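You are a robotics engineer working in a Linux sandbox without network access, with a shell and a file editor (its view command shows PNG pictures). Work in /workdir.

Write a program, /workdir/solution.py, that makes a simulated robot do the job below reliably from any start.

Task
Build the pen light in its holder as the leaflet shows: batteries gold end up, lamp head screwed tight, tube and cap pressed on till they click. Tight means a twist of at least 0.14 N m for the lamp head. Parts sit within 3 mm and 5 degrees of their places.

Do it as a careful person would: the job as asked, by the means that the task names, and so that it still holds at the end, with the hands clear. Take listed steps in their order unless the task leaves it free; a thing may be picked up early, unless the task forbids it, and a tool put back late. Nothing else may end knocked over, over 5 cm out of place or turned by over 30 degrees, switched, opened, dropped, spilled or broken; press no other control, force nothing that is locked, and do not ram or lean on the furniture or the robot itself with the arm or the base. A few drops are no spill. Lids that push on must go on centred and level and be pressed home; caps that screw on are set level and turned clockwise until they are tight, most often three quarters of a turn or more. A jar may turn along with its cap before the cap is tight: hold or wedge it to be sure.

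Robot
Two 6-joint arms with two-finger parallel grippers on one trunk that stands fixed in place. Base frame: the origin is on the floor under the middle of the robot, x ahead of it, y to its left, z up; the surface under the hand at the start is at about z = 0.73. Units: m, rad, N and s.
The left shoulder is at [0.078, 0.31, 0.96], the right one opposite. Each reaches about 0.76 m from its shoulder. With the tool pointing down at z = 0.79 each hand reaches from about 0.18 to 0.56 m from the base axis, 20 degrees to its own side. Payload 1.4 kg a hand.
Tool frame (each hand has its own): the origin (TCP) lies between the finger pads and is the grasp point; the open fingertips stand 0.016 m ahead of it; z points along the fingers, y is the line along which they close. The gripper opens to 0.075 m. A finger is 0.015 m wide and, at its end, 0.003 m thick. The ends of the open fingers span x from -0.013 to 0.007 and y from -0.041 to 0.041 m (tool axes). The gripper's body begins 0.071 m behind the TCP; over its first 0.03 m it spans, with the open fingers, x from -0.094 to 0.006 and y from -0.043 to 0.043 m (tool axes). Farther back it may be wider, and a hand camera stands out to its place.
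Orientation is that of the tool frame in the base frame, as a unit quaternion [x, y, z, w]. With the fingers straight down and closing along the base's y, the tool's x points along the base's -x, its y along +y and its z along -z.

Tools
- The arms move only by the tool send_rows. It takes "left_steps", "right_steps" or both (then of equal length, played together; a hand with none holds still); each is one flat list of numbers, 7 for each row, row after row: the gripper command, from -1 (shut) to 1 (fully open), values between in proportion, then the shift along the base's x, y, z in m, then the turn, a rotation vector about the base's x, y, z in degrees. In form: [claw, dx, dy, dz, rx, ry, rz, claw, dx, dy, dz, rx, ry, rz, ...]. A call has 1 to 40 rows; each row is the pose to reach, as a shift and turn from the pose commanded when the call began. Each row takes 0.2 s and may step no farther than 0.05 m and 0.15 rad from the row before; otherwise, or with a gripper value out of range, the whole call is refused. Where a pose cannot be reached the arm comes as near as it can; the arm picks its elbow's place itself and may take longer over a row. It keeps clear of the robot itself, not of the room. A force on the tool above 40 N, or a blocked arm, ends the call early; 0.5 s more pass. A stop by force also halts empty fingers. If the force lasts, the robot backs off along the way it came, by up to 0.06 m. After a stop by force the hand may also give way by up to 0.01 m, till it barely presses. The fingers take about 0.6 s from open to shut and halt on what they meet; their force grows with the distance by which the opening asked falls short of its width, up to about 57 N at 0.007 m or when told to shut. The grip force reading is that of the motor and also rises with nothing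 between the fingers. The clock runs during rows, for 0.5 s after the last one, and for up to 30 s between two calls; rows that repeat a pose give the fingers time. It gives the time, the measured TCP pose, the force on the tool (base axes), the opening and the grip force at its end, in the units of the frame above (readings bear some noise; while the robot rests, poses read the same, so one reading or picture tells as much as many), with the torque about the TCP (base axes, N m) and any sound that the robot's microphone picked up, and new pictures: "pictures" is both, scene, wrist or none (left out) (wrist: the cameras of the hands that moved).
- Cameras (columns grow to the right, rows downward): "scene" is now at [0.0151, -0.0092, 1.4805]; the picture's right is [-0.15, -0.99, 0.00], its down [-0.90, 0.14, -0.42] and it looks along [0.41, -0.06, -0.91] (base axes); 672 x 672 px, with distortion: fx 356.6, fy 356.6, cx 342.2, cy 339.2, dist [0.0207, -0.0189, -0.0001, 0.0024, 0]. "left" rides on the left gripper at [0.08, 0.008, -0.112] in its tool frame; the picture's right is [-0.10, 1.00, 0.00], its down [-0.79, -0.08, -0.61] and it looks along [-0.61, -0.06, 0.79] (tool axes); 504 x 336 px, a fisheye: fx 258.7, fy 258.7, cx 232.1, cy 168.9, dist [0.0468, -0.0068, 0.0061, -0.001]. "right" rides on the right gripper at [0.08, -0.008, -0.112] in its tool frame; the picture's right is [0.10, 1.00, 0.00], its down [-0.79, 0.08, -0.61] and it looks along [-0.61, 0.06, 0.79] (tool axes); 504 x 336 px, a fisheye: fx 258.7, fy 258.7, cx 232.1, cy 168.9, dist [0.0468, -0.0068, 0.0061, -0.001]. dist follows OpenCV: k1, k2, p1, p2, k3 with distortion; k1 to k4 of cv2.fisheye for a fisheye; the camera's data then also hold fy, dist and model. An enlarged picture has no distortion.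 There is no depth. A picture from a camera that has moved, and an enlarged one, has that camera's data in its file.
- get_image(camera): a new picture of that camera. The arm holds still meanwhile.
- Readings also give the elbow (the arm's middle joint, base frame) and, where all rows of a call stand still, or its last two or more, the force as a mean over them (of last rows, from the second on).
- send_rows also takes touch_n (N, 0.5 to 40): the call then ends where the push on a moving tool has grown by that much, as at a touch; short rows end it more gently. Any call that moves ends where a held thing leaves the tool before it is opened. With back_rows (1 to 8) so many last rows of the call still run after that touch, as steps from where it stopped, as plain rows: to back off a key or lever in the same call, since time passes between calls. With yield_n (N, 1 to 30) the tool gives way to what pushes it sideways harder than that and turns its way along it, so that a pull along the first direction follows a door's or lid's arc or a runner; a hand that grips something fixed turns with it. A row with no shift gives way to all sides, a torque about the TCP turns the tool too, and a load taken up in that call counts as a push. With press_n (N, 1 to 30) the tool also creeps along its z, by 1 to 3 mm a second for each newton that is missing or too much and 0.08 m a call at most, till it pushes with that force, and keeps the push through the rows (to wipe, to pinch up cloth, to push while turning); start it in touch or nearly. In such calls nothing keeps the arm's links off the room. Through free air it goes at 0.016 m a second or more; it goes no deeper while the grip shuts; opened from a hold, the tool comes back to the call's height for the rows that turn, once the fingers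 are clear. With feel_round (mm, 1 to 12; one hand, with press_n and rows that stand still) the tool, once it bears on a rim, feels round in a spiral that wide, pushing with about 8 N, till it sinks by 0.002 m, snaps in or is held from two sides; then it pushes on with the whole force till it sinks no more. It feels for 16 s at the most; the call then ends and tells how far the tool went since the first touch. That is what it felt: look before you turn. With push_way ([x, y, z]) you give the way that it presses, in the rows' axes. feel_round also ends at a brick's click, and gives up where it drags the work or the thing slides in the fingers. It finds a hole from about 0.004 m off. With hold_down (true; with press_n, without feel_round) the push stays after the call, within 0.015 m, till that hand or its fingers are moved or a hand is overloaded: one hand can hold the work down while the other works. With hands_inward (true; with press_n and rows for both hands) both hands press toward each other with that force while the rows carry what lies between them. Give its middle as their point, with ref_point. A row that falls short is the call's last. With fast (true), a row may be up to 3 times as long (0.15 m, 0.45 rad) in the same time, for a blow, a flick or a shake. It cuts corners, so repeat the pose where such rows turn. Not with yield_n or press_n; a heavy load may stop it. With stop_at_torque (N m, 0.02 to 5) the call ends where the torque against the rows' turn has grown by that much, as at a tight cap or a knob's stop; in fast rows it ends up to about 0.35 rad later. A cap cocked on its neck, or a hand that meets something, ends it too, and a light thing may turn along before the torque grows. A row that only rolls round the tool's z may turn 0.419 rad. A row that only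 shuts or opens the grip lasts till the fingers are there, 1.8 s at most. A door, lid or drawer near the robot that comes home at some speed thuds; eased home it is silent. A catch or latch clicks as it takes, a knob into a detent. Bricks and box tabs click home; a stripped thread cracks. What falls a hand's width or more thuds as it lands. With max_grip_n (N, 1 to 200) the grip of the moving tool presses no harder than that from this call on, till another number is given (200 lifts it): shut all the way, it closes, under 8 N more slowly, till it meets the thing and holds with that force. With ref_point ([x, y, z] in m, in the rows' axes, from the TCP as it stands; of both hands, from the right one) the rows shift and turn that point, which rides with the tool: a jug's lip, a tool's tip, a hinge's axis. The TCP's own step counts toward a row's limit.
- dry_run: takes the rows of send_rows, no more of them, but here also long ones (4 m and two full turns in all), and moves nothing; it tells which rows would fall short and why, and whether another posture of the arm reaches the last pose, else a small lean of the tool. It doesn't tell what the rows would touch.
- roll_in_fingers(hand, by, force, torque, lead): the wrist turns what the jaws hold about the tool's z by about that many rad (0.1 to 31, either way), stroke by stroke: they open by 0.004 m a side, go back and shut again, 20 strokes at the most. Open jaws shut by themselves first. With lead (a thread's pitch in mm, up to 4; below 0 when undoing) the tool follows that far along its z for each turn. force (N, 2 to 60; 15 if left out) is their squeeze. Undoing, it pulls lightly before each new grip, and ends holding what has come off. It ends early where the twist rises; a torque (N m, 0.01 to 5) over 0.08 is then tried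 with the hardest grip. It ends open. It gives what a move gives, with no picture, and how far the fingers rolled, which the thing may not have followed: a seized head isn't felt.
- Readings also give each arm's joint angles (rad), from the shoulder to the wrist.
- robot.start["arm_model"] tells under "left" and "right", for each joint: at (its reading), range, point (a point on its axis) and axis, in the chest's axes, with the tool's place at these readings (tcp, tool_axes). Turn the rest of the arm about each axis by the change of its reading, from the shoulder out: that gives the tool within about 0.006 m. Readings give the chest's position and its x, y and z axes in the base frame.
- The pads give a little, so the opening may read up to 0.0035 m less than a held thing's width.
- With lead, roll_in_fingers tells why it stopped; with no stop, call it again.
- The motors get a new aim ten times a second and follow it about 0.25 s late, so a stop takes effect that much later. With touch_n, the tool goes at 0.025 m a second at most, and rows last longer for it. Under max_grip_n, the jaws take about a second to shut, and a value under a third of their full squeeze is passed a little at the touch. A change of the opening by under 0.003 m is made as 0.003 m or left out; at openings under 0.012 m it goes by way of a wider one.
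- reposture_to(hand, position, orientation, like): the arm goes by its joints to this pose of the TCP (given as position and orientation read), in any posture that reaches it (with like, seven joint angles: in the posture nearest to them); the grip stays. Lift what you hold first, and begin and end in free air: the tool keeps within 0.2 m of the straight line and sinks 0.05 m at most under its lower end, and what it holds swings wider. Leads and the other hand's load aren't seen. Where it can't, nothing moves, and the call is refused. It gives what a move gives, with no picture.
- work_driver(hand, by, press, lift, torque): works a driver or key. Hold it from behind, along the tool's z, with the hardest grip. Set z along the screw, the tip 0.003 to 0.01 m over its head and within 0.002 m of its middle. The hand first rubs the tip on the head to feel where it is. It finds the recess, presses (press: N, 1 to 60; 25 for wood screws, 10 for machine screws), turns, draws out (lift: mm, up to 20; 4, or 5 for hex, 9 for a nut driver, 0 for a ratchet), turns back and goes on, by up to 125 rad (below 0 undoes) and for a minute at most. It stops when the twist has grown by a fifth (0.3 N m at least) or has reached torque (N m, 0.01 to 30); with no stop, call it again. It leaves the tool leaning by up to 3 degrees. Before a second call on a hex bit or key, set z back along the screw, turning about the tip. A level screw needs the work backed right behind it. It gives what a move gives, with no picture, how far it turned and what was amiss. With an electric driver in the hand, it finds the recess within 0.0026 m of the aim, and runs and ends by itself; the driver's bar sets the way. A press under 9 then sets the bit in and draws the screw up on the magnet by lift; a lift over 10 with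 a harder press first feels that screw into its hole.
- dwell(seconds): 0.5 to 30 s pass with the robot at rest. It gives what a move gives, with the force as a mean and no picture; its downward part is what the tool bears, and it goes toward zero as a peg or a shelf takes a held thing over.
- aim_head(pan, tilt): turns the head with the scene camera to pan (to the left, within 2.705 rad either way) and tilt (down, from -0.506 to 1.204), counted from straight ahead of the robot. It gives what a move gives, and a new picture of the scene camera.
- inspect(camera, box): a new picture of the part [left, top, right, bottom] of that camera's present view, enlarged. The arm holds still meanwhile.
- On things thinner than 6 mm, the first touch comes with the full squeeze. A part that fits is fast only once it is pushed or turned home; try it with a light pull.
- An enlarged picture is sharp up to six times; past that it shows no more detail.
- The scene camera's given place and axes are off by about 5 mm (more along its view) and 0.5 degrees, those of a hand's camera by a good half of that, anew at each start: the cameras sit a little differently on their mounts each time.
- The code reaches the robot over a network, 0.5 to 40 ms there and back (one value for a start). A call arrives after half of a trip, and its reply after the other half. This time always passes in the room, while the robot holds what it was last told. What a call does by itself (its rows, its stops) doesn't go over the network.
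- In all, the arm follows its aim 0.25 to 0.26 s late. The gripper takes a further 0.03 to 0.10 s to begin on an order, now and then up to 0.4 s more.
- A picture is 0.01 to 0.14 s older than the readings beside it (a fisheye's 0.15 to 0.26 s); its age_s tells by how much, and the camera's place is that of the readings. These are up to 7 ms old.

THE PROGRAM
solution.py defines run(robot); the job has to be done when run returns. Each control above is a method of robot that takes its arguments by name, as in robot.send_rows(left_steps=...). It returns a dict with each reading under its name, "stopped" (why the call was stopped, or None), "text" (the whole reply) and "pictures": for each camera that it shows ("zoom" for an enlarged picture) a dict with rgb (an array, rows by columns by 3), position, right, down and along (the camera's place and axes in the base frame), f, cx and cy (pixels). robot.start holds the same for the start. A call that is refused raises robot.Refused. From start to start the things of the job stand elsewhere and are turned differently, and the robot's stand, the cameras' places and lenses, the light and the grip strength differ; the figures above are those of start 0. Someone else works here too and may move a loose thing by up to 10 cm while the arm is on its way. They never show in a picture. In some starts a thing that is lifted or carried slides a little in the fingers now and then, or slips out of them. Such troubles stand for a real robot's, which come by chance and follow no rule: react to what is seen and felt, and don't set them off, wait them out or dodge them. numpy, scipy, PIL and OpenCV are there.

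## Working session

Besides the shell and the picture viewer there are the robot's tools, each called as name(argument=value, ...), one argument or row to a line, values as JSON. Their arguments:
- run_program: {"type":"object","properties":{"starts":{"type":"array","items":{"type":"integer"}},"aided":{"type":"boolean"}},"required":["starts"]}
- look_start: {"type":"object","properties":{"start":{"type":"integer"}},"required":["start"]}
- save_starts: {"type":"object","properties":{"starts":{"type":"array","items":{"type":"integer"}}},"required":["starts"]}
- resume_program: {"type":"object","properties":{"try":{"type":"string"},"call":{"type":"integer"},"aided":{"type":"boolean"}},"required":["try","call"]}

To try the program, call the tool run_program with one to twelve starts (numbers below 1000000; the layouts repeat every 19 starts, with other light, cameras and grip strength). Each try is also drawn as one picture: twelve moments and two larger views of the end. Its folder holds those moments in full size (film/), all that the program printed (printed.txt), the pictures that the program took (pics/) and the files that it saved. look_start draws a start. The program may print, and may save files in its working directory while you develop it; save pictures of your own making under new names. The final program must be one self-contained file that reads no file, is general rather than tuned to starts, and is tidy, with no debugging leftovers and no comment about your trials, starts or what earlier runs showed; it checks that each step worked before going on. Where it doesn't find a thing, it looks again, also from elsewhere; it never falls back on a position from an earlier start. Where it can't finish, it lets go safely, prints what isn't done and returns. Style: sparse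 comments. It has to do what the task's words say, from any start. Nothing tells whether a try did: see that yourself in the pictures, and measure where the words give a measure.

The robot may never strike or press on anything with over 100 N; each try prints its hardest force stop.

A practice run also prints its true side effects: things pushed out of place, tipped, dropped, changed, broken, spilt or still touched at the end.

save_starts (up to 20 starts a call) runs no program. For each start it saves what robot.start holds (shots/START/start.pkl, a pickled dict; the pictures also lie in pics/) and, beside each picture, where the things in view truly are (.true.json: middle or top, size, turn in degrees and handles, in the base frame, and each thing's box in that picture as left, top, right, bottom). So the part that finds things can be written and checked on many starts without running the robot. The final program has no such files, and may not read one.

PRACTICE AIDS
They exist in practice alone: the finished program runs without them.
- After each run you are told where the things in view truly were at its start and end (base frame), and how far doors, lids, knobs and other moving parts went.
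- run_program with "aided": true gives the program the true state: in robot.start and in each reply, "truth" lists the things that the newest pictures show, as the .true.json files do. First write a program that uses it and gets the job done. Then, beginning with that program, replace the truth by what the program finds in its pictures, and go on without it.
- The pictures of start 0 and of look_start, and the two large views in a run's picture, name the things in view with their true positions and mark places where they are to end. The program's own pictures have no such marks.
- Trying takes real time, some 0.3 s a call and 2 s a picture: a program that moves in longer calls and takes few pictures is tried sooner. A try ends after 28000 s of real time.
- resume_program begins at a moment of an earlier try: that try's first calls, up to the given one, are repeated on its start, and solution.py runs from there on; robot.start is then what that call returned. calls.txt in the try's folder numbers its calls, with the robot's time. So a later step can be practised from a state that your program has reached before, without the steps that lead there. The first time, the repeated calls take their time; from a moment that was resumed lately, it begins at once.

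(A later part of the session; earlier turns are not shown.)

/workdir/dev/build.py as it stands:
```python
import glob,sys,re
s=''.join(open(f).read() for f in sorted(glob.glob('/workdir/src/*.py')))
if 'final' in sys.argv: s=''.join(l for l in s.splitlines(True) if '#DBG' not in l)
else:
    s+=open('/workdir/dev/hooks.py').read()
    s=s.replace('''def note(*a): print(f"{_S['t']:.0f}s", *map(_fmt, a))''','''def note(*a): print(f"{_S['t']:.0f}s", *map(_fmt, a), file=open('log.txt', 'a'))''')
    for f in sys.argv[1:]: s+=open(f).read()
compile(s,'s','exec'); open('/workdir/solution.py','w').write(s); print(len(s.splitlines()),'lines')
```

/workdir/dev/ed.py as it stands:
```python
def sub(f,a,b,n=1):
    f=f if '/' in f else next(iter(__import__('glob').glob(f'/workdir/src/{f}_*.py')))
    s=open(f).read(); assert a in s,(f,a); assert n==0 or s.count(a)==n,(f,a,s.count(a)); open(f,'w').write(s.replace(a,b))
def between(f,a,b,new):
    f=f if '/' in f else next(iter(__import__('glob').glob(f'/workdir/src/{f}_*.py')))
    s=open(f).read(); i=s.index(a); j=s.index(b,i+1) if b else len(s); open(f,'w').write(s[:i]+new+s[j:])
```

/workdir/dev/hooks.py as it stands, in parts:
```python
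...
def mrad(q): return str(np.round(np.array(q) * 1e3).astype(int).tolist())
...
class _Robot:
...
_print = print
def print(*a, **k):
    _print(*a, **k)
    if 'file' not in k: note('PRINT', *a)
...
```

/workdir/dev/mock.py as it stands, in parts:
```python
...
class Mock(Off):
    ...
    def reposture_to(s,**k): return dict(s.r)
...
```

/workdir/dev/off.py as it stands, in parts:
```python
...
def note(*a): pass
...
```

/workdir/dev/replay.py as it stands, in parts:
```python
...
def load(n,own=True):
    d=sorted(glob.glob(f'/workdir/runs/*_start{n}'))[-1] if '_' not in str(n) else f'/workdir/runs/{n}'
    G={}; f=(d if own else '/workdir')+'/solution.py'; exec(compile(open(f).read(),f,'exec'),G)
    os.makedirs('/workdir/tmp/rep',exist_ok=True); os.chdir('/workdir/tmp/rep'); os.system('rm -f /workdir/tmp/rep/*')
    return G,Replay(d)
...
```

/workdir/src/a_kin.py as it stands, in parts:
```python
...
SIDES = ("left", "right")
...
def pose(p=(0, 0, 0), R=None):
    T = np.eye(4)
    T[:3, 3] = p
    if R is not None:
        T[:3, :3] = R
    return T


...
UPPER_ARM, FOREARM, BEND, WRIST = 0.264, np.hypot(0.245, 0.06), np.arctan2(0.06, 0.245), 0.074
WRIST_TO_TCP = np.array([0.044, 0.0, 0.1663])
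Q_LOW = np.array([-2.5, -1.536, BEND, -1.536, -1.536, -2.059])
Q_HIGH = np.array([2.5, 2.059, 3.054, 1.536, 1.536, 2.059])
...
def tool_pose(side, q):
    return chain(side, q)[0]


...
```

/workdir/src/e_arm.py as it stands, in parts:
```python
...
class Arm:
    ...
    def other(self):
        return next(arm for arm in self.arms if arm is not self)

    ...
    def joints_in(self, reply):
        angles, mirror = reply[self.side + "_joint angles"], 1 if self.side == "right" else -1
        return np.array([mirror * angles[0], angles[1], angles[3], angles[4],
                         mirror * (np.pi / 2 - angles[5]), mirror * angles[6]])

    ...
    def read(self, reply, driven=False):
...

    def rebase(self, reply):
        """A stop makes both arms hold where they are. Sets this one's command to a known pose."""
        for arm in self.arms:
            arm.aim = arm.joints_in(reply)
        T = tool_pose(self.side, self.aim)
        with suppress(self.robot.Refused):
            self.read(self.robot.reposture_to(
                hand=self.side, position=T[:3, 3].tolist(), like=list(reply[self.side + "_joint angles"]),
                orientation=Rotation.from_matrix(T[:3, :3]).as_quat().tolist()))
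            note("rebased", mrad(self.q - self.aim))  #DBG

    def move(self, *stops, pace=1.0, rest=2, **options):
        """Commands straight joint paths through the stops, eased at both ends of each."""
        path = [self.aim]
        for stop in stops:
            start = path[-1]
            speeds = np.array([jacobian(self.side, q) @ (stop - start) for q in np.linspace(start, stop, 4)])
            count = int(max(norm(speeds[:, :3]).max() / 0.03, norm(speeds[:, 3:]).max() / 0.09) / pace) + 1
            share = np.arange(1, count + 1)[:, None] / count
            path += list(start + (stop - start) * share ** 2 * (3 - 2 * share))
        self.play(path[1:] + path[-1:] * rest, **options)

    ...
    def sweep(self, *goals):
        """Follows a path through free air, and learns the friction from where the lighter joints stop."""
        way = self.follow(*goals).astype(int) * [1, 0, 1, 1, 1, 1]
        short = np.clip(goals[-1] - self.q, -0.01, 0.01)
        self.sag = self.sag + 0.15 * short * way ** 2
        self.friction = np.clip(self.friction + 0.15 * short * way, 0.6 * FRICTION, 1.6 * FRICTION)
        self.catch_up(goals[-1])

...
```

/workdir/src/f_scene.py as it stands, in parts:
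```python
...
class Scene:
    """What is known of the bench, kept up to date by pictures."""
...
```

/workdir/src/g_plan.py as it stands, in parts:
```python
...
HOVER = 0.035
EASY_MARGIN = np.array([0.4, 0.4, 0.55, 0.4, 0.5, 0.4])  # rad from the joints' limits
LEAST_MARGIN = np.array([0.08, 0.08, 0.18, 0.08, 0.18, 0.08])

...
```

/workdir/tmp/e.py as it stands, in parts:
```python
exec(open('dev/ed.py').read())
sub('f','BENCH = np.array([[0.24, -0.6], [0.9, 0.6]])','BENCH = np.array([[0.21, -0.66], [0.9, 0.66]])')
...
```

View /workdir/runs/067_start27/film.png

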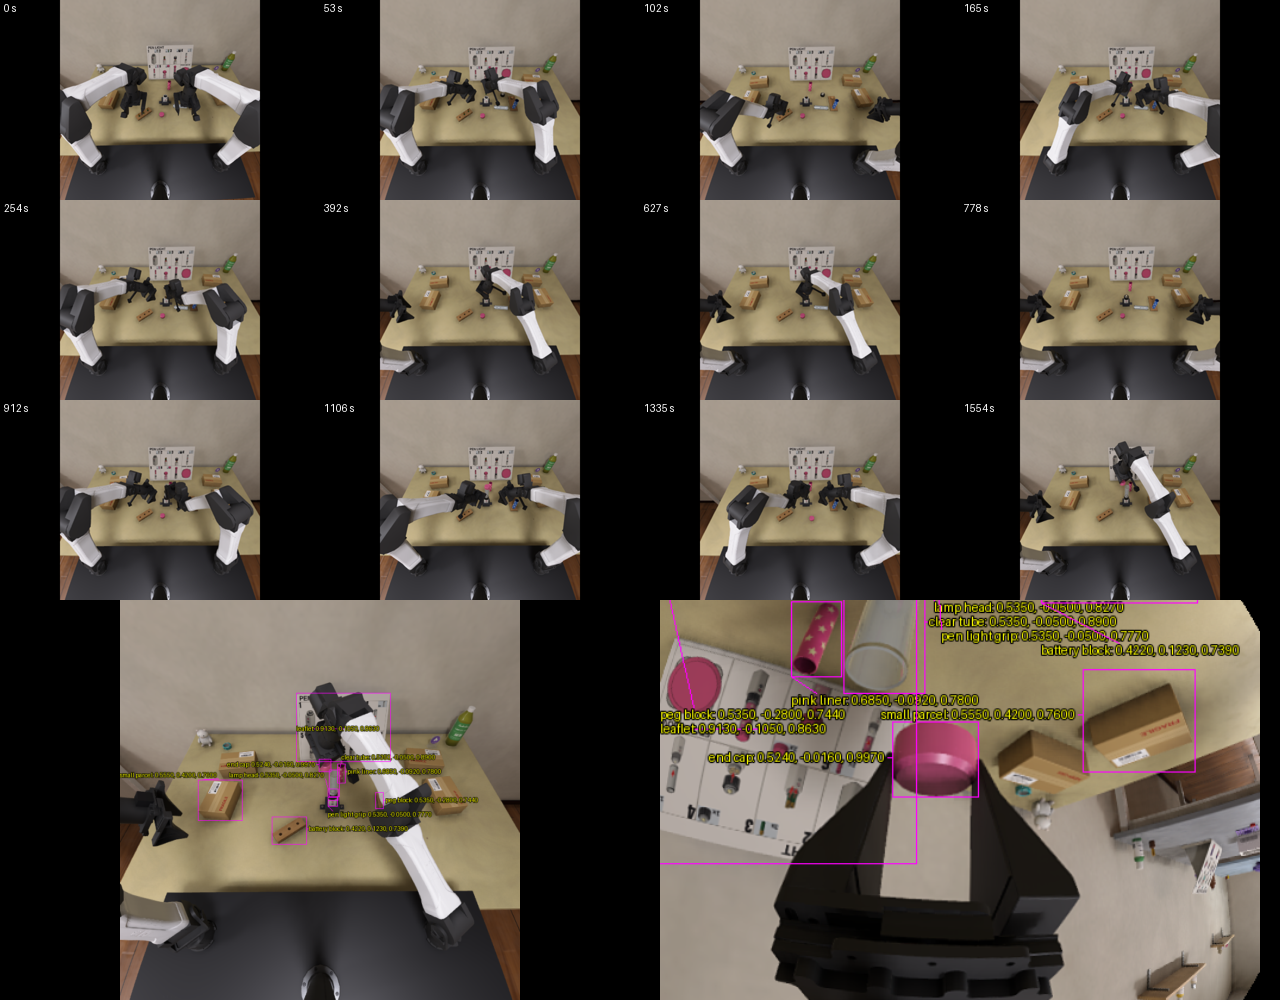

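```bash
cd /workdir && cat > dev/blk.py <<'EOF'
import sys,pickle,numpy as np
f=open(sys.argv[1]+'/replies.pkl','rb'); pickle.load(f); t0,t1=map(float,sys.argv[2:4]); side=sys.argv[4]
while 1:
    try: n,k,r=pickle.load(f)
    except EOFError: break
    if t0<=r.get('time',-1)<=t1 and side+'_position' in r:
        rows=np.reshape(k.get(side+'_steps',[0]*7),(-1,7))
        print(round(r['time']),n[:4],len(rows),np.round(rows[-1,1:4],3).tolist(),np.round(rows[-1,4:]).tolist(),'->',np.round(r[side+'_position'],3).tolist(),np.round(r[side+'_joint angles'],2).tolist(),r[side+'_ft_force'],(r['stopped'] or '')[11:18])
EOF
python3 dev/blk.py runs/067_start27 1512 1560 right | sed 's/, / /g'
```

```text
1513 send 3 [0.0 0.0 0.0] [0.0 0.0 0.0] -> [0.533 -0.052 0.957] [0.48 0.7 0.0 1.02 0.85 1.58 0.06] [-1.0 -0.5 -0.1] 
1516 send 12 [-0.0 -0.0 0.04] [0.0 -0.0 0.0] -> [0.532 -0.053 0.991] [0.48 0.73 0.0 0.83 1.01 1.58 0.06] [-6.0 -2.0 -2.1] 
1517 send 3 [0.002 0.001 0.004] [0.0 -1.0 -0.0] -> [0.534 -0.051 0.995] [0.48 0.75 0.0 0.79 1.03 1.58 0.06] [-5.0 -3.2 -3.1] 
1523 send 23 [-0.001 -0.0 0.034] [-0.0 0.0 -0.0] -> [0.534 -0.052 1.03] [0.48 0.9 0.0 0.36 1.3 1.58 0.06] [-2.5 -2.2 -1.3] 
1524 send 3 [-0.002 -0.001 -0.007] [-1.0 1.0 -0.0] -> [0.533 -0.051 1.025] [0.48 0.95 0.0 0.28 1.36 1.59 0.06] [-1.9 -0.5 -0.3] 
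1530 send 24 [-0.151 -0.041 -0.236] [0.0 -1.0 5.0] -> [0.526 -0.036 1.016] [0.52 1.09 0.0 0.02 1.48 1.58 0.06] [-0.5 -0.7 -0.5] row 24 
1531 repo 1 [0 0 0] [0 0 0] -> [0.53 -0.035 1.026] [0.51 1.07 0.0 0.04 1.45 1.58 0.06] [1.6 1.0 4.3] 
1538 send 26 [-0.145 -0.057 -0.238] [-0.0 1.0 3.0] -> [0.521 -0.024 1.004] [0.54 1.12 0.0 0.02 1.48 1.58 0.06] [0.2 0.2 -0.2] row 26 
1538 repo 1 [0 0 0] [0 0 0] -> [0.524 -0.022 1.01] [0.54 1.09 0.0 0.05 1.45 1.58 0.06] [1.8 0.4 2.6] 
1545 send 25 [-0.14 -0.069 -0.226] [0.0 -0.0 2.0] -> [0.521 -0.019 1.015] [0.55 1.1 0.0 0.02 1.46 1.58 0.06] [-0.3 -0.6 0.4] row 25 
1546 repo 1 [0 0 0] [0 0 0] -> [0.525 -0.018 1.022] [0.55 1.08 0.0 0.04 1.44 1.58 0.06] [1.3 1.0 2.9] 
1552 send 26 [-0.14 -0.073 -0.236] [-0.0 1.0 2.0] -> [0.518 -0.018 1.002] [0.55 1.12 0.0 0.02 1.48 1.58 0.06] [-0.1 0.1 0.0] row 26 
1554 repo 1 [0 0 0] [0 0 0] -> [0.52 -0.018 1.012] [0.55 1.1 0.0 0.03 1.46 1.58 0.06] [1.2 1.0 1.6] 
```

```bash
cd /workdir && python3 - <<'EOF'
exec(open('dev/ed.py').read())
sub('a','Q_LOW = np.array([-2.5, -1.536, BEND, ','Q_LOW = np.array([-2.5, -1.536, BEND + 0.12, ')
sub('g','0.4, 0.4, 0.55, 0.4','0.4, 0.4, 0.43, 0.4')
sub('g','0.08, 0.08, 0.18, 0.08, 0.18','0.08, 0.08, 0.06, 0.08, 0.18')
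between('e','    def rebase(self, reply):','    def move(self','''    def rebase(self, reply):
        """A stop makes both arms hold where they are. Sets this one's command to a known pose, elbow up."""
        self.other.aim = self.other.joints_in(reply)
        key, bent = self.side + "_joint angles", self.q[2] - BEND
        like = reply[key] + (max(abs(bent), 0.2) - bent) * np.array([0, -0.49, 0, 1, -0.51, 0, 0])
        self.aim = self.joints_in({key: like})
        T = tool_pose(self.side, self.aim)
        with suppress(self.robot.Refused):
            self.read(self.robot.reposture_to(hand=self.side, position=T[:3, 3].tolist(), like=like.tolist(),
                                              orientation=Rotation.from_matrix(T[:3, :3]).as_quat().tolist()))
            note("rebased", mrad(self.q - self.aim))  #DBG

''')
EOF
grep -n "1530\|1531\|1524" runs/067_start27/calls.txt | head -5; cat dev/state.py | head -30; cat dev/exp18.py | cut -c1-200 | head -20
```

```text
720:720 1530.0 s send_rows
721:721 1531.0 s reposture_to
# state.py RUN KIND : replays a run up to the install of KIND and writes tmp/state_RUN_KIND.py
exec(open('/workdir/dev/replay.py').read())
import io,base64,zlib
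G,R=load(sys.argv[1]); inst=G['install']; kinds=sys.argv[2:]
def hook(handler,kind,seat,*a,**kw):
    if kind is G[kinds[0]]:
        names={id(v):k for k,v in G.items() if isinstance(v,(type,G['Kind'])) and k[0].isupper() and k not in('Rotation','ConvexHull')}
        class P(pickle.Pickler):
            def persistent_id(s,o):
                if isinstance(o,G['_Robot']): return 'robot'
                if isinstance(o,np.ndarray) and o.dtype==np.uint8: return 'None'
                return names.get(id(o))
        i=max(j for j in range(R.i) if R.L[j][0] not in ("inspect","get_image"))+1
        b=io.BytesIO(); d=handler.scene.distances; handler.scene.distances=None; P(b).dump((handler.scene,seat.base)); handler.scene.distances=d
        open(f'/workdir/tmp/state_{sys.argv[1]}_{kinds[0]}.py','w').write(f'\n_STATES[{R.L[i-1][2]["time"]:.0f}]={base64.b64encode(zlib.compress(b.getvalue()))!r}\n')
        print(sys.argv[1],kinds.pop(0),'call',i,'time',R.L[i-1][2]['time'])
        if not kinds: raise Done()
    return inst(handler,kind,seat,*a,**kw)
G['install']=hook; G['Scene'].confirm=G['_confirm']; go(G,R)

def run(robot):
    robot=_Robot(robot); H,tube=_restore(robot); S=H.scene
    def f(handler,seat,part,arm):
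        if arm:
            _print(truth(H,'pink liner','tube'))
            arm.turn(arm.hand.T, seat.base.world[:3, 3], np.linspace(0, 19, 8)[1:])
            _print(truth(H,'pink liner','tube')); raise Setback('test')
        _print(truth(H,'pink liner','tube'))
        let_sink(handler,seat,part,arm)
    try:
        install(H, LINER, Seat(tube, TUBE_TOP, 0.07, 0.104, turn=22), f)
        _print(truth(H,'pink liner','tube'))
    except Exception: _print(_tb.format_exc()[-400:])
```

```bash
cd /workdir && cat > dev/exp21.py <<'EOF'

def run(robot):
    robot=_Robot(robot)
    try:
        robot.start=dict(robot.start,pictures={s:robot.get_image(camera=s)['pictures'][s] for s in SIDES})
        S=Scene(robot); arm=S.arms[1]; _print(arm.q.round(2), arm.hand.T[:3,3].round(3))
        arm.opening=0; arm.rebase(robot.start); _print(arm.q.round(2), arm.hand.T[:3,3].round(3))
        arm.sweep(arm.q+[0,-0.4,0.5,-0.1,0,0]); _print(arm.q.round(2), mrad(arm.aim-arm.q))
    except Exception: _print(_tb.format_exc()[-400:])
EOF
python3 dev/build.py dev/exp21.py
```

```text
1939 lines
```

resume_program(
  try="067_start27",
  call=720,
)

```text
start 27: the program ran to its end; ended at 1537 s after 7 calls; force stops 0; side effects: pen cap is still touched; picture: runs/068_start27/film.png
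truly, at the start (base frame, m): slim battery middle [0.399, 0.156, 0.757], turned -52.0 degrees; slim battery middle [0.423, 0.125, 0.757], turned -52.0 degrees; slim battery middle [0.448, 0.093, 0.757], turned -52.0 degrees; pink liner middle [0.685, -0.092, 0.78], turned 57.0 degrees; lamp head middle [0.623, -0.203, 0.748], turned 30.0 degrees; clear tube middle [0.483, -0.172, 0.747], turned 175.0 degrees; end cap middle [0.413, -0.019, 0.739], turned 171.0 degrees; battery block middle [0.423, 0.125, 0.739], turned -52.0 degrees; blue liner middle [0.49, -0.28, 0.79], turned -90.0 degrees; pen light grip middle [0.535, -0.05, 0.777], turned -90.0 degrees; peg block middle [0.535, -0.28, 0.744], turned -90.0 degrees; small parcel middle [0.555, 0.42, 0.76], turned -6.0 degrees
truly, at the end (base frame, m): pink liner middle [0.685, -0.092, 0.78], turned 57.0 degrees; lamp head middle [0.535, -0.05, 0.827], turned 58.0 degrees; clear tube middle [0.536, -0.05, 0.89], turned 138.0 degrees; end cap middle [0.494, -0.057, 1.08], turned -179.0 degrees; pen light grip middle [0.535, -0.05, 0.777], turned -90.0 degrees; small parcel middle [0.555, 0.42, 0.76], turned -6.0 degrees; blue liner middle [0.49, -0.28, 0.79], turned -90.0 degrees; battery block middle [0.422, 0.123, 0.739], turned -54.0 degrees; peg block middle [0.535, -0.28, 0.744], turned -90.0 degrees
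[ 0.52  1.09  0.02  1.48 -0.01  0.06] [ 0.526 -0.036  1.016]
[ 0.52  1.07  0.03  1.46 -0.01  0.06] [ 0.529 -0.034  1.025]
[ 0.52  0.85  0.14  1.54 -0.01  0.06] [0, -264, 459, -253, 0, 0]
```

```bash
cd /workdir && grep TEXT runs/068_start27/log.txt | cut -c1-300; python3 - <<'EOF'
exec(open('dev/ed.py').read())
sub('e','(max(abs(bent), 0.2) - bent) * np.array([0, -0.49, 0, 1, -0.51, 0, 0])','(bent < 0.1) * (0.6 - bent) * np.array([0, -0.55, 0, 1, -0.45, 0, 0])')
EOF
python3 dev/build.py dev/exp21.py
```

```text
1939 lines
```

resume_program(
  try="067_start27",
  call=720,
)

```text
start 27: the program ran to its end; ended at 1535 s after 5 calls; force stops 0; side effects: pen cap is still touched; picture: runs/069_start27/film.png
truly, at the start (base frame, m): slim battery middle [0.399, 0.156, 0.757], turned -52.0 degrees; slim battery middle [0.423, 0.125, 0.757], turned -52.0 degrees; slim battery middle [0.448, 0.093, 0.757], turned -52.0 degrees; pink liner middle [0.685, -0.092, 0.78], turned 57.0 degrees; lamp head middle [0.623, -0.203, 0.748], turned 30.0 degrees; clear tube middle [0.483, -0.172, 0.747], turned 175.0 degrees; end cap middle [0.413, -0.019, 0.739], turned 171.0 degrees; battery block middle [0.423, 0.125, 0.739], turned -52.0 degrees; blue liner middle [0.49, -0.28, 0.79], turned -90.0 degrees; pen light grip middle [0.535, -0.05, 0.777], turned -90.0 degrees; peg block middle [0.535, -0.28, 0.744], turned -90.0 degrees; small parcel middle [0.555, 0.42, 0.76], turned -6.0 degrees
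truly, at the end (base frame, m): pink liner middle [0.685, -0.092, 0.78], turned 57.0 degrees; lamp head middle [0.535, -0.05, 0.827], turned 58.0 degrees; clear tube middle [0.536, -0.05, 0.89], turned 138.0 degrees; end cap middle [0.472, -0.069, 1.074], turned -177.0 degrees; pen light grip middle [0.535, -0.05, 0.777], turned -90.0 degrees; small parcel middle [0.555, 0.42, 0.76], turned -6.0 degrees; blue liner middle [0.49, -0.28, 0.79], turned -90.0 degrees; battery block middle [0.422, 0.123, 0.739], turned -54.0 degrees; peg block middle [0.535, -0.28, 0.744], turned -90.0 degrees
[ 0.52  1.09  0.02  1.48 -0.01  0.06] [ 0.526 -0.036  1.016]
[ 0.52  1.07  0.03  1.52 -0.01  0.06] [ 0.515 -0.042  1.023]
[ 0.52  0.64  0.55  1.41 -0.01  0.06] [0, -9, -5, -10, 0, 0]
```

```bash
cd /workdir && python3 - <<'EOF'
exec(open('dev/ed.py').read())
sub('e','(0.6 - bent)','(1.2 - bent)')
EOF
python3 dev/build.py dev/exp21.py
```

```text
1939 lines
```

resume_program(
  try="067_start27",
  call=720,
)

```text
start 27: the program ran to its end; ended at 1536 s after 5 calls; force stops 0; side effects: pen cap is still touched; picture: runs/070_start27/film.png
truly, at the start (base frame, m): slim battery middle [0.399, 0.156, 0.757], turned -52.0 degrees; slim battery middle [0.423, 0.125, 0.757], turned -52.0 degrees; slim battery middle [0.448, 0.093, 0.757], turned -52.0 degrees; pink liner middle [0.685, -0.092, 0.78], turned 57.0 degrees; lamp head middle [0.623, -0.203, 0.748], turned 30.0 degrees; clear tube middle [0.483, -0.172, 0.747], turned 175.0 degrees; end cap middle [0.413, -0.019, 0.739], turned 171.0 degrees; battery block middle [0.423, 0.125, 0.739], turned -52.0 degrees; blue liner middle [0.49, -0.28, 0.79], turned -90.0 degrees; pen light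 grip middle [0.535, -0.05, 0.777], turned -90.0 degrees; peg block middle [0.535, -0.28, 0.744], turned -90.0 degrees; small parcel middle [0.555, 0.42, 0.76], turned -6.0 degrees
truly, at the end (base frame, m): pink liner middle [0.685, -0.092, 0.78], turned 57.0 degrees; lamp head middle [0.535, -0.05, 0.827], turned 58.0 degrees; clear tube middle [0.536, -0.05, 0.89], turned 138.0 degrees; end cap middle [0.467, -0.072, 1.083], turned 179.0 degrees; pen light grip middle [0.535, -0.05, 0.777], turned -90.0 degrees; small parcel middle [0.555, 0.42, 0.76], turned -6.0 degrees; blue liner middle [0.49, -0.28, 0.79], turned -90.0 degrees; battery block middle [0.422, 0.123, 0.739], turned -54.0 degrees; peg block middle [0.535, -0.28, 0.744], turned -90.0 degrees
[ 0.52  1.09  0.02  1.48 -0.01  0.06] [ 0.526 -0.036  1.016]
[ 0.52  1.06  0.03  1.54 -0.01  0.06] [ 0.512 -0.044  1.025]
[ 0.52  0.63  0.53  1.43 -0.01  0.06] [0, -9, 15, -16, 0, 0]
```

```bash
cd /workdir && python3 - <<'EOF'
import pickle
for d in ('068','069','070'):
    f=open(f'runs/{d}_start27/replies.pkl','rb'); pickle.load(f)
    while 1:
        try: n,k,r=pickle.load(f)
        except EOFError: break
        if n=='reposture_to': print([round(x,3) for x in k['position']],[round(x,2) for x in k['like']],r['time'],r['stopped'],[l for l in r['text'].split('\n') if not l.startswith(('left','right_','chest','head','time'))])
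EOF
```

```text
[0.526, -0.036, 1.016] [0.52, 0.87, 0.0, 0.46, 1.25, 1.58, 0.06] 1532.0 None ['stops so far: 1']
[0.499, -0.051, 1.026] [0.52, 0.64, 0.0, 0.84, 1.11, 1.58, 0.06] 1532.3 None ['stops so far: 1']
[0.443, -0.083, 0.999] [0.52, 0.31, 0.0, 1.44, 0.84, 1.58, 0.06] 1532.7 None ['stops so far: 1']
```

```bash
cd /workdir && python3 - <<'EOF'
exec(open('dev/ed.py').read())
between('e','    def rebase(self, reply):','    def move(self','''    def rebase(self, reply):
        """A stop makes both arms hold where they are. Sets this one's command to a known pose.

        An elbow that has bent the wrong way is brought back by way of the straight arm."""
        self.other.aim = self.other.joints_in(reply)
        key, bent = self.side + "_joint angles", self.q[2] - BEND
        for elbow in [bent] if bent > 0 else [0, 0.5]:
            like = reply[key] + (elbow - bent) * np.array([0, -0.5, 0, 1, -0.5, 0, 0])
            self.aim = self.joints_in({key: like})
            T = tool_pose(self.side, self.aim)
            with suppress(self.robot.Refused):
                self.read(self.robot.reposture_to(hand=self.side, position=T[:3, 3].tolist(), like=like.tolist(),
                                                  orientation=Rotation.from_matrix(T[:3, :3]).as_quat().tolist()))
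                note("rebased", mrad(self.q - self.aim))  #DBG

''')
EOF
sed -i 's/^        arm.sweep/        #arm.sweep/' dev/exp21.py; python3 dev/build.py dev/exp21.py
```

```text
1942 lines
```

resume_program(
  try="067_start27",
  call=720,
)

```text
start 27: the program ran to its end; ended at 1533 s after 5 calls; force stops 0; side effects: pen cap is still touched; picture: runs/071_start27/film.png
truly, at the start (base frame, m): slim battery middle [0.399, 0.156, 0.757], turned -52.0 degrees; slim battery middle [0.423, 0.125, 0.757], turned -52.0 degrees; slim battery middle [0.448, 0.093, 0.757], turned -52.0 degrees; pink liner middle [0.685, -0.092, 0.78], turned 57.0 degrees; lamp head middle [0.623, -0.203, 0.748], turned 30.0 degrees; clear tube middle [0.483, -0.172, 0.747], turned 175.0 degrees; end cap middle [0.413, -0.019, 0.739], turned 171.0 degrees; battery block middle [0.423, 0.125, 0.739], turned -52.0 degrees; blue liner middle [0.49, -0.28, 0.79], turned -90.0 degrees; pen light grip middle [0.535, -0.05, 0.777], turned -90.0 degrees; peg block middle [0.535, -0.28, 0.744], turned -90.0 degrees; small parcel middle [0.555, 0.42, 0.76], turned -6.0 degrees
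truly, at the end (base frame, m): pink liner middle [0.685, -0.092, 0.78], turned 57.0 degrees; lamp head middle [0.535, -0.05, 0.827], turned 58.0 degrees; clear tube middle [0.536, -0.05, 0.89], turned 138.0 degrees; end cap middle [0.524, -0.04, 1.014], turned 179.0 degrees; pen light grip middle [0.535, -0.05, 0.777], turned -90.0 degrees; blue liner middle [0.49, -0.28, 0.79], turned -90.0 degrees; small parcel middle [0.555, 0.42, 0.76], turned -6.0 degrees; battery block middle [0.422, 0.123, 0.739], turned -54.0 degrees; peg block middle [0.535, -0.28, 0.744], turned -90.0 degrees; leaflet middle [0.913, -0.105, 0.863], turned -88.0 degrees
[ 0.52  1.09  0.02  1.48 -0.01  0.06] [ 0.526 -0.036  1.016]
[ 0.52  1.06  0.03  1.5  -0.01  0.06] [ 0.52  -0.039  1.027]
```

```bash
cd /workdir && cat runs/071_start27/log.txt | cut -c1-200
```

```text
1532s rebased [0, 91, -111, 70, 0, 0]
1533s rebased [0, 331, -712, 379, 0, 0]
```

```bash
cd /workdir && python3 - <<'EOF'
exec(open('dev/ed.py').read())
between('e','    def rebase(self, reply):','    def move(self','''    def rebase(self, reply):
        """A stop makes both arms hold where they are. Sets this one's command to a known pose."""
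        for arm in self.arms:
            arm.aim = arm.joints_in(reply)
        T = tool_pose(self.side, self.aim)
        with suppress(self.robot.Refused):
            self.read(self.robot.reposture_to(
                hand=self.side, position=T[:3, 3].tolist(), like=list(reply[self.side + "_joint angles"]),
                orientation=Rotation.from_matrix(T[:3, :3]).as_quat().tolist()))
            note("rebased", mrad(self.q - self.aim))  #DBG

''')
sub('a','BEND + 0.12, -1.536, -1.536, -2.059])','BEND + 0.14, -1.536, -1.536, -2.059])  # a straight elbow may flip over')
sub('g','0.4, 0.4, 0.43, 0.4','0.4, 0.4, 0.41, 0.4')
sub('g','0.08, 0.08, 0.06, 0.08, 0.18','0.08, 0.08, 0.05, 0.08, 0.18')
EOF
python3 dev/build.py
```

```text
1929 lines
```

run_program(
  starts=[27,36,37,38,39,40,41,42,43,44],
  aided=true,
)

```text
start 27: the program ran to its end; ended at 2018 s after 960 calls; force stops 0; side effects: none; picture: runs/072_start27/film.png
truly, at the start (base frame, m): slim battery middle [0.399, 0.156, 0.757], turned -52.0 degrees; slim battery middle [0.423, 0.125, 0.757], turned -52.0 degrees; slim battery middle [0.448, 0.093, 0.757], turned -52.0 degrees; pink liner middle [0.685, -0.092, 0.78], turned 57.0 degrees; lamp head middle [0.623, -0.203, 0.748], turned 30.0 degrees; clear tube middle [0.483, -0.172, 0.747], turned 175.0 degrees; end cap middle [0.413, -0.019, 0.739], turned 171.0 degrees; battery block middle [0.423, 0.125, 0.739], turned -52.0 degrees; blue liner middle [0.49, -0.28, 0.79], turned -90.0 degrees; pen light grip middle [0.535, -0.05, 0.777], turned -90.0 degrees; peg block middle [0.535, -0.28, 0.744], turned -90.0 degrees; small parcel middle [0.555, 0.42, 0.76], turned -6.0 degrees
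truly, at the end (base frame, m): slim battery middle [0.543, -0.051, 0.803], turned -47.0 degrees; slim battery middle [0.53, -0.044, 0.803], turned -56.0 degrees; slim battery middle [0.53, -0.057, 0.803], turned -62.0 degrees; pink liner middle [0.534, -0.049, 0.89], turned 71.0 degrees; lamp head middle [0.535, -0.05, 0.827], turned 53.0 degrees; clear tube middle [0.535, -0.05, 0.889], turned 160.0 degrees; end cap middle [0.535, -0.05, 0.942], turned -82.0 degrees; blue liner middle [0.49, -0.28, 0.79], turned -90.0 degrees; small parcel middle [0.555, 0.42, 0.76], turned -6.0 degrees; peg block middle [0.535, -0.28, 0.744], turned -90.0 degrees; battery block middle [0.424, 0.123, 0.739], turned -52.0 degrees; small parcel middle [0.575, -0.53, 0.76], turned 7.0 degrees
Looking again: the clear tube is not where it was.
The pen light is built.

start 36: the program ran to its end; ended at 1813 s after 896 calls; force stops 0; side effects: none; picture: runs/072_start36/film.png
truly, at the start (base frame, m): slim battery middle [0.467, 0.238, 0.757], turned -102.0 degrees; slim battery middle [0.458, 0.199, 0.757], turned -102.0 degrees; slim battery middle [0.45, 0.16, 0.757], turned -102.0 degrees; pink liner middle [0.582, -0.117, 0.78], turned 46.0 degrees; lamp head middle [0.54, 0.268, 0.748], turned 71.0 degrees; clear tube middle [0.67, 0.167, 0.747], turned -103.0 degrees; end cap middle [0.509, -0.102, 0.739], turned -46.0 degrees; battery block middle [0.458, 0.199, 0.739], turned -102.0 degrees; blue liner middle [0.49, -0.23, 0.79], turned -90.0 degrees; small parcel middle [0.575, -0.48, 0.76], turned 7.0 degrees; peg block middle [0.535, -0.23, 0.744], turned -90.0 degrees; small parcel middle [0.555, 0.47, 0.76], turned -6.0 degrees; pen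 light grip middle [0.535, 0.0, 0.777], turned -90.0 degrees
truly, at the end (base frame, m): slim battery middle [0.53, -0.006, 0.803], turned -101.0 degrees; slim battery middle [0.53, 0.006, 0.803], turned -127.0 degrees; slim battery middle [0.543, 0.0, 0.803], turned -103.0 degrees; pink liner middle [0.536, 0.0, 0.89], turned 69.0 degrees; lamp head middle [0.535, 0.0, 0.827], turned 37.0 degrees; clear tube middle [0.535, 0.0, 0.889], turned 161.0 degrees; end cap middle [0.535, 0.0, 0.942], turned -61.0 degrees; blue liner middle [0.49, -0.23, 0.79], turned -90.0 degrees; battery block middle [0.459, 0.197, 0.739], turned -102.0 degrees; small parcel middle [0.555, 0.47, 0.76], turned -6.0 degrees; small parcel middle [0.575, -0.48, 0.76], turned 7.0 degrees; peg block middle [0.535, -0.23, 0.744], turned -90.0 degrees
Looking again: the end cap doesn't go in.
The pen light is built.

start 37: the program ran to its end; ended at 1664 s after 802 calls; force stops 0; side effects: none; picture: runs/072_start37/film.png
truly, at the start (base frame, m): slim battery middle [0.348, 0.08, 0.757], turned -71.0 degrees; slim battery middle [0.361, 0.042, 0.757], turned -71.0 degrees; slim battery middle [0.375, 0.004, 0.757], turned -71.0 degrees; pink liner middle [0.719, -0.12, 0.78], turned 133.0 degrees; lamp head middle [0.51, -0.145, 0.748], turned 163.0 degrees; clear tube middle [0.625, -0.122, 0.747], turned -86.0 degrees; end cap middle [0.542, 0.119, 0.739], turned 43.0 degrees; battery block middle [0.361, 0.042, 0.739], turned -71.0 degrees; pen light grip middle [0.535, 0.0, 0.777], turned -90.0 degrees; blue liner middle [0.49, -0.23, 0.79], turned -90.0 degrees; small parcel middle [0.575, -0.48, 0.76], turned 7.0 degrees; peg block middle [0.535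, -0.23, 0.744], turned -90.0 degrees
truly, at the end (base frame, m): slim battery middle [0.543, -0.001, 0.803], turned -71.0 degrees; slim battery middle [0.531, 0.007, 0.803], turned -65.0 degrees; slim battery middle [0.53, -0.007, 0.803], turned -57.0 degrees; pink liner middle [0.536, 0.0, 0.89], turned 157.0 degrees; lamp head middle [0.535, 0.0, 0.827], turned -167.0 degrees; clear tube middle [0.535, 0.0, 0.889], turned -16.0 degrees; end cap middle [0.535, 0.0, 0.942], turned 50.0 degrees; blue liner middle [0.49, -0.23, 0.79], turned -90.0 degrees; small parcel middle [0.555, 0.47, 0.76], turned -6.0 degrees; small parcel middle [0.575, -0.48, 0.76], turned 7.0 degrees; peg block middle [0.535, -0.23, 0.744], turned -90.0 degrees; battery block middle [0.365, 0.039, 0.739], turned -72.0 degrees
The pen light is built.

start 38: the program ran to its end; ended at 1764 s after 838 calls; force stops 0; side effects: none; picture: runs/072_start38/film.png
truly, at the start (base frame, m): slim battery middle [0.447, 0.026, 0.757], turned -97.0 degrees; slim battery middle [0.443, -0.014, 0.757], turned -97.0 degrees; slim battery middle [0.438, -0.054, 0.757], turned -97.0 degrees; pink liner middle [0.33, -0.195, 0.78], turned -147.0 degrees; lamp head middle [0.513, 0.167, 0.748], turned -172.0 degrees; clear tube middle [0.607, 0.007, 0.747], turned 142.0 degrees; end cap middle [0.674, -0.224, 0.739], turned -150.0 degrees; blue liner middle [0.49, -0.38, 0.79], turned -90.0 degrees; pen light grip middle [0.535, -0.15, 0.777], turned -90.0 degrees; battery block middle [0.443, -0.014, 0.739], turned -97.0 degrees; peg block middle [0.535, -0.38, 0.744], turned -90.0 degrees; small parcel middle [0.555, 0.32, 0.76], turned -6.0 degrees
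truly, at the end (base frame, m): slim battery middle [0.542, -0.15, 0.803], turned -94.0 degrees; slim battery middle [0.53, -0.143, 0.803], turned -147.0 degrees; slim battery middle [0.53, -0.156, 0.803], turned -101.0 degrees; pink liner middle [0.535, -0.149, 0.89], turned -142.0 degrees; lamp head middle [0.535, -0.15, 0.827], turned 171.0 degrees; clear tube middle [0.535, -0.15, 0.889], turned -52.0 degrees; end cap middle [0.535, -0.15, 0.942], turned -135.0 degrees; blue liner middle [0.49, -0.38, 0.79], turned -90.0 degrees; peg block middle [0.535, -0.38, 0.744], turned -90.0 degrees; small parcel middle [0.555, 0.32, 0.76], turned -6.0 degrees; pen light grip middle [0.535, -0.15, 0.777], turned -90.0 degrees; small parcel middle [0.575, -0.63, 0.76], turned 7.0 degrees
Looking again: the clear tube slipped out of the fingers.
The pen light is built.

start 39: the program ran to its end; ended at 1633 s after 770 calls; force stops 0; side effects: none; picture: runs/072_start39/film.png
truly, at the start (base frame, m): slim battery middle [0.383, 0.116, 0.757], turned -73.0 degrees; slim battery middle [0.394, 0.077, 0.757], turned -73.0 degrees; slim battery middle [0.406, 0.039, 0.757], turned -73.0 degrees; pink liner middle [0.563, -0.323, 0.78], turned 175.0 degrees; lamp head middle [0.523, 0.13, 0.748], turned -32.0 degrees; clear tube middle [0.548, -0.12, 0.747], turned -70.0 degrees; end cap middle [0.399, -0.115, 0.739], turned -66.0 degrees; battery block middle [0.394, 0.077, 0.739], turned -73.0 degrees; blue liner middle [0.49, -0.23, 0.79], turned -90.0 degrees; pen light grip middle [0.535, 0.0, 0.777], turned -90.0 degrees; small parcel middle [0.575, -0.48, 0.76], turned 7.0 degrees; peg block middle [0.535, -0.23, 0.744], turned -90.0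 degrees
truly, at the end (base frame, m): slim battery middle [0.543, 0.0, 0.803], turned -86.0 degrees; slim battery middle [0.532, 0.006, 0.803], turned -86.0 degrees; slim battery middle [0.532, -0.008, 0.803], turned -70.0 degrees; pink liner middle [0.536, 0.001, 0.89], turned -138.0 degrees; lamp head middle [0.535, 0.0, 0.827], turned -44.0 degrees; clear tube middle [0.535, 0.0, 0.889], turned 76.0 degrees; end cap middle [0.535, 0.0, 0.942], turned -44.0 degrees; blue liner middle [0.49, -0.23, 0.79], turned -90.0 degrees; small parcel middle [0.555, 0.47, 0.76], turned -6.0 degrees; small parcel middle [0.575, -0.48, 0.76], turned 7.0 degrees; peg block middle [0.535, -0.23, 0.744], turned -90.0 degrees; battery block middle [0.396, 0.077, 0.739], turned -74.0 degrees
The pen light is built.

start 40: the program ran to its end; ended at 1982 s after 911 calls; force stops 0; side effects: none; picture: runs/072_start40/film.png
truly, at the start (base frame, m): slim battery middle [0.459, 0.2, 0.757], turned -81.0 degrees; slim battery middle [0.466, 0.16, 0.757], turned -81.0 degrees; slim battery middle [0.472, 0.121, 0.757], turned -81.0 degrees; pink liner middle [0.642, -0.197, 0.78], turned 102.0 degrees; lamp head middle [0.639, 0.11, 0.748], turned 146.0 degrees; clear tube middle [0.551, 0.131, 0.747], turned 11.0 degrees; end cap middle [0.363, 0.077, 0.739], turned 20.0 degrees; battery block middle [0.466, 0.16, 0.739], turned -81.0 degrees; blue liner middle [0.49, -0.23, 0.79], turned -90.0 degrees; pen light grip middle [0.535, 0.0, 0.777], turned -90.0 degrees; small parcel middle [0.555, 0.47, 0.76], turned -6.0 degrees; peg block middle [0.535, -0.23, 0.744], turned -90.0 degrees
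truly, at the end (base frame, m): slim battery middle [0.543, -0.001, 0.803], turned -116.0 degrees; slim battery middle [0.532, 0.006, 0.803], turned -105.0 degrees; pink liner middle [0.536, -0.001, 0.89], turned 136.0 degrees; lamp head middle [0.535, 0.0, 0.827], turned 141.0 degrees; clear tube middle [0.535, 0.0, 0.889], turned 137.0 degrees; end cap middle [0.535, 0.0, 0.942], turned 72.0 degrees; blue liner middle [0.49, -0.23, 0.79], turned -90.0 degrees; small parcel middle [0.555, 0.47, 0.76], turned -6.0 degrees; battery block middle [0.468, 0.16, 0.739], turned -82.0 degrees; small parcel middle [0.575, -0.48, 0.76], turned 7.0 degrees; peg block middle [0.535, -0.23, 0.744], turned -90.0 degrees
Looking again: the end cap slipped out of the fingers.
The pen light is built.

start 41: the program ran to its end; ended at 1818 s after 866 calls; force stops 0; side effects: none; picture: runs/072_start41/film.png
truly, at the start (base frame, m): slim battery middle [0.572, 0.236, 0.757], turned -89.0 degrees; slim battery middle [0.573, 0.196, 0.757], turned -89.0 degrees; slim battery middle [0.573, 0.156, 0.757], turned -89.0 degrees; pink liner middle [0.479, -0.014, 0.78], turned -27.0 degrees; lamp head middle [0.503, 0.329, 0.748], turned 38.0 degrees; clear tube middle [0.657, 0.064, 0.747], turned -73.0 degrees; end cap middle [0.474, 0.166, 0.739], turned -147.0 degrees; blue liner middle [0.54, -0.23, 0.79], turned -90.0 degrees; battery block middle [0.573, 0.196, 0.739], turned -89.0 degrees; small parcel middle [0.625, -0.48, 0.76], turned 7.0 degrees; peg block middle [0.585, -0.23, 0.744], turned -90.0 degrees; small parcel middle [0.605, 0.47, 0.76], turned -6.0 degrees; pen light grip middle [0.585, 0.0, 0.777], turned -90.0 degrees
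truly, at the end (base frame, m): slim battery middle [0.581, 0.006, 0.803], turned -111.0 degrees; slim battery middle [0.58, -0.006, 0.803], turned -102.0 degrees; slim battery middle [0.594, 0.0, 0.803], turned -91.0 degrees; pink liner middle [0.584, -0.001, 0.89], turned -44.0 degrees; lamp head middle [0.585, 0.0, 0.827], turned 4.0 degrees; clear tube middle [0.585, 0.0, 0.889], turned -71.0 degrees; end cap middle [0.585, 0.0, 0.942], turned -159.0 degrees; blue liner middle [0.54, -0.23, 0.79], turned -90.0 degrees; small parcel middle [0.605, 0.47, 0.76], turned -6.0 degrees; small parcel middle [0.625, -0.48, 0.76], turned 7.0 degrees; battery block middle [0.572, 0.193, 0.739], turned -90.0 degrees; peg block middle [0.585, -0.23, 0.744], turned -90.0 degrees
The pen light is built.

start 42: the program ran to its end; ended at 1468 s after 693 calls; force stops 0; side effects: none; picture: runs/072_start42/film.png
truly, at the start (base frame, m): slim battery middle [0.523, 0.167, 0.757], turned -111.0 degrees; slim battery middle [0.508, 0.129, 0.757], turned -111.0 degrees; slim battery middle [0.494, 0.092, 0.757], turned -111.0 degrees; pink liner middle [0.463, -0.112, 0.78], turned 161.0 degrees; lamp head middle [0.35, 0.032, 0.748], turned -29.0 degrees; clear tube middle [0.654, -0.235, 0.747], turned -174.0 degrees; end cap middle [0.365, -0.198, 0.739], turned -150.0 degrees; blue liner middle [0.49, -0.28, 0.79], turned -90.0 degrees; small parcel middle [0.555, 0.42, 0.76], turned -6.0 degrees; small parcel middle [0.575, -0.53, 0.76], turned 7.0 degrees; peg block middle [0.535, -0.28, 0.744], turned -90.0 degrees
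truly, at the end (base frame, m): slim battery middle [0.533, -0.058, 0.803], turned -106.0 degrees; slim battery middle [0.53, -0.043, 0.803], turned -123.0 degrees; slim battery middle [0.543, -0.049, 0.803], turned -102.0 degrees; pink liner middle [0.535, -0.05, 0.89], turned 156.0 degrees; lamp head middle [0.535, -0.05, 0.827], turned -22.0 degrees; clear tube middle [0.535, -0.05, 0.889], turned 105.0 degrees; end cap middle [0.535, -0.05, 0.942], turned -138.0 degrees; blue liner middle [0.49, -0.28, 0.79], turned -90.0 degrees; small parcel middle [0.555, 0.42, 0.76], turned -6.0 degrees; peg block middle [0.535, -0.28, 0.744], turned -90.0 degrees; small parcel middle [0.575, -0.53, 0.76], turned 7.0 degrees; battery block middle [0.509, 0.128, 0.739], turned -110.0 degrees
Looking again: a pose is out of reach.
The pen light is built.

start 43: the program ran to its end; ended at 1798 s after 866 calls; force stops 0; side effects: none; picture: runs/072_start43/film.png
truly, at the start (base frame, m): slim battery middle [0.558, 0.211, 0.757], turned -98.0 degrees; slim battery middle [0.552, 0.171, 0.757], turned -98.0 degrees; slim battery middle [0.547, 0.132, 0.757], turned -98.0 degrees; pink liner middle [0.506, -0.054, 0.78], turned 3.0 degrees; lamp head middle [0.534, 0.05, 0.748], turned 77.0 degrees; clear tube middle [0.617, -0.145, 0.747], turned 94.0 degrees; end cap middle [0.469, -0.107, 0.739], turned 176.0 degrees; blue liner middle [0.54, -0.28, 0.79], turned -90.0 degrees; battery block middle [0.552, 0.171, 0.739], turned -98.0 degrees; peg block middle [0.585, -0.28, 0.744], turned -90.0 degrees; small parcel middle [0.625, -0.53, 0.76], turned 7.0 degrees
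truly, at the end (base frame, m): slim battery middle [0.592, -0.05, 0.803], turned -123.0 degrees; slim battery middle [0.58, -0.057, 0.803], turned -122.0 degrees; slim battery middle [0.582, -0.043, 0.803], turned -109.0 degrees; pink liner middle [0.586, -0.051, 0.89], turned -6.0 degrees; lamp head middle [0.585, -0.05, 0.827], turned 66.0 degrees; clear tube middle [0.585, -0.05, 0.889], turned 53.0 degrees; end cap middle [0.585, -0.05, 0.942], turned 175.0 degrees; blue liner middle [0.54, -0.28, 0.79], turned -90.0 degrees; small parcel middle [0.605, 0.42, 0.76], turned -6.0 degrees; peg block middle [0.585, -0.28, 0.744], turned -90.0 degrees; battery block middle [0.552, 0.169, 0.739], turned -98.0 degrees; small parcel middle [0.625, -0.53, 0.76], turned 7.0 degrees
The pen light is built.

start 44: the program ran to its end; ended at 1706 s after 829 calls; force stops 0; side effects: none; picture: runs/072_start44/film.png
truly, at the start (base frame, m): slim battery middle [0.445, 0.035, 0.757], turned -106.0 degrees; slim battery middle [0.433, -0.004, 0.757], turned -106.0 degrees; slim battery middle [0.422, -0.042, 0.757], turned -106.0 degrees; pink liner middle [0.637, -0.171, 0.78], turned -16.0 degrees; lamp head middle [0.532, 0.059, 0.748], turned 177.0 degrees; clear tube middle [0.33, -0.217, 0.747], turned -133.0 degrees; end cap middle [0.479, -0.166, 0.739], turned -155.0 degrees; blue liner middle [0.49, -0.33, 0.79], turned -90.0 degrees; battery block middle [0.433, -0.004, 0.739], turned -106.0 degrees; pen light grip middle [0.535, -0.1, 0.777], turned -90.0 degrees; peg block middle [0.535, -0.33, 0.744], turned -90.0 degrees; small parcel middle [0.555, 0.37, 0.76], turned -6.0 degrees
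truly, at the end (base frame, m): slim battery middle [0.531, -0.107, 0.803], turned -116.0 degrees; slim battery middle [0.529, -0.094, 0.803], turned -124.0 degrees; slim battery middle [0.543, -0.101, 0.803], turned -91.0 degrees; pink liner middle [0.534, -0.1, 0.89], turned 4.0 degrees; lamp head middle [0.535, -0.1, 0.827], turned 174.0 degrees; clear tube middle [0.535, -0.1, 0.889], turned 147.0 degrees; end cap middle [0.535, -0.1, 0.942], turned -146.0 degrees; blue liner middle [0.49, -0.33, 0.79], turned -90.0 degrees; peg block middle [0.535, -0.33, 0.744], turned -90.0 degrees; small parcel middle [0.555, 0.37, 0.76], turned -6.0 degrees; small parcel middle [0.575, -0.58, 0.76], turned 7.0 degrees; pen light grip middle [0.535, -0.1, 0.777], turned -90.0 degrees
Looking again: the clear tube slipped out of the fingers.
The pen light is built.
```

```bash
cd /workdir; dev/u 072 | sed -E 's/ ok\[[-0-9.]+\]//g; s/ [LR] [0-9.]+ -?[0-9]+:/:/g; s/ f0\.[0-9]+//; s/<The pen light is built.>//' | cut -c1-700
```

```text
072_start27 287s head: d6.0 tw15:0.27>0.27 0.35 736s tube R 5.5 76: 824s tube: d6.1 912s cap: d5.2 H125.1 t180 off 1094s tube -: 1154s tube: !v90l <the clear tube is not where it was.> 1171s tube: d6.5 1259s cap: !v104l d6.2 H125.1 t180 off 1444s tube -: 1496s tube: d6.4 1590s cap: d4.6 H126.6 t0 off F18 1818s liner: d7.1 d70.6 1913s cap: d3.4 F18  2016s
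072_start36 325s head: m12 d-0.2 d-0.3 m15 d6.0 tw15:0.24>0.22 0.22 0.26 0.29 0.29 0.52 882s tube L 7.9 -48: 944s tube: d5.3 1038s cap: d2.2 d0.0 d0.1 d0.1 m11 d0.3 d2.6 <the end cap doesn't go in.> 1368s cap: d3.9 H126.7 t0 off F10 1619s liner: d10.6 d78.0 1719s cap: d10.5 F18  1812s
072_start37 245s head: d5.7 tw15:0.25>0.13 0.28 0.26 0.53 712s tube: d6.5 821s cap: d-0.5 d0.0(2.1) d8.9 H125.1 t180 off 1069s tube -: 1126s tube: d6.1 1212s cap: d6.7 H126.6 t0 off F14 1440s liner: d7.2 d68.0 1545s cap: d10.3 F18  1662s
072_start38 302s head: d4.6 tw15:0.29>0.28 0.31 0.55 746s tube R 4.2 -60: 852s tube: <the clear tube slipped out of the fingers.> !v60l !v61r !v62s NOT[0.0 0.0 24.0] 896s tube: d6.4 1001s cap: d7.0 H126.5 t0 off F10 1268s liner: m16 d-0.6(3.8) d-2.9 d-0.6(2.6) d-0.5 d-0.2(5.4) d-1.4 d-0.3(5.5) d-1.2 m10 d-0.5(3.0) d-2.1 d8.8 d70.7 1639s cap: d5.4 F14  1762s
072_start39 265s head: d5.1 tw16:0.38>0.18 0.44 729s tube R 5.1 -56: 783s tube: d5.1 866s cap: !v66l d8.8 H124.9 t180 off 1062s tube -: 1116s tube: d5.9 1206s cap: d4.9 H126.2 t0 off F14 1445s liner: d5.9 d70.6 1526s cap: d6.9 F18  1632s
072_start40 313s head: m11 d0.3 d5.8 tw15:0.30>0.21 0.30 0.33 865s tube: d5.8 966s cap: d4.7 H125.1 t180 off 1135s tube -: 1195s tube: d3.7 1287s cap -: 1367s cap: <the end cap slipped out of the fingers.> off 1406s cap -: 1486s cap: d6.3 H126.5 t0 off F18 1719s liner: m12 d-0.2(4.1) d-1.5(-5.1) d8.0 d70.9 1883s cap: d5.9 F14  1981s
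072_start41 343s head: d5.8 tw15:0.28>0.29 0.30 0.27 0.58 815s tube L 7.5 80: 878s tube: d6.2 962s cap: d-0.7 d0.4 d9.0 H124.9 t180 off 1222s tube -: 1278s tube: d6.3 1357s cap: d4.6 H126.4 t0 off F10 1582s liner: d-0.4(4.7) d-0.4 d-1.9(-4.1) d7.7 d73.4 1731s cap: d6.6 F14  1816s
072_start42 254s head: d5.9 tw15:0.06>0.13 0.17 0.21 0.25 0.31 0.30 0.86 715s tube R 5.9 84: 776s tube: d6.4 866s cap: d6.2 H126.5 t0 off F18 1078s liner: d3.9 !v98rl d22.3 !v100rl d12.5(14.8) <a pose is out of reach.> 1218s liner: d-0.4(6.4) d-1.3 m10 d8.9 d74.6 1385s cap: d5.7 F14  1466s
072_start43 273s head: m10 d0.3(2.9) d6.0 tw15:0.00>0.14 0.24 0.27 0.29 0.30 0.79 792s tube R 4.3 -68: 862s tube: d6.3 948s cap: d4.2 H124.8 t180 off 1137s tube -: 1187s tube: d6.3 1284s cap: !v109r d3.6 H126.3 t0 off F10 1520s liner: m10 d-0.4(3.8) d-2.0 d11.8 d76.3 1686s cap: d6.5 F18  1796s
072_start44 287s head: d5.9 tw15:0.30>0.23 0.28 0.57 730s tube: <the clear tube slipped out of the fingers.> !v55l !v56r !v57s NOT[0.0 0.0 24.0] 767s tube: m10 d6.4 872s cap: m10 d5.7 H125.1 t180 off 1060s tube -: 1121s tube: m12 d1.2 d6.3 1268s cap: d6.8 H126.4 t0 off F10 1505s liner: d7.3 d75.4 1602s cap: d9.7 F14  1705s
```

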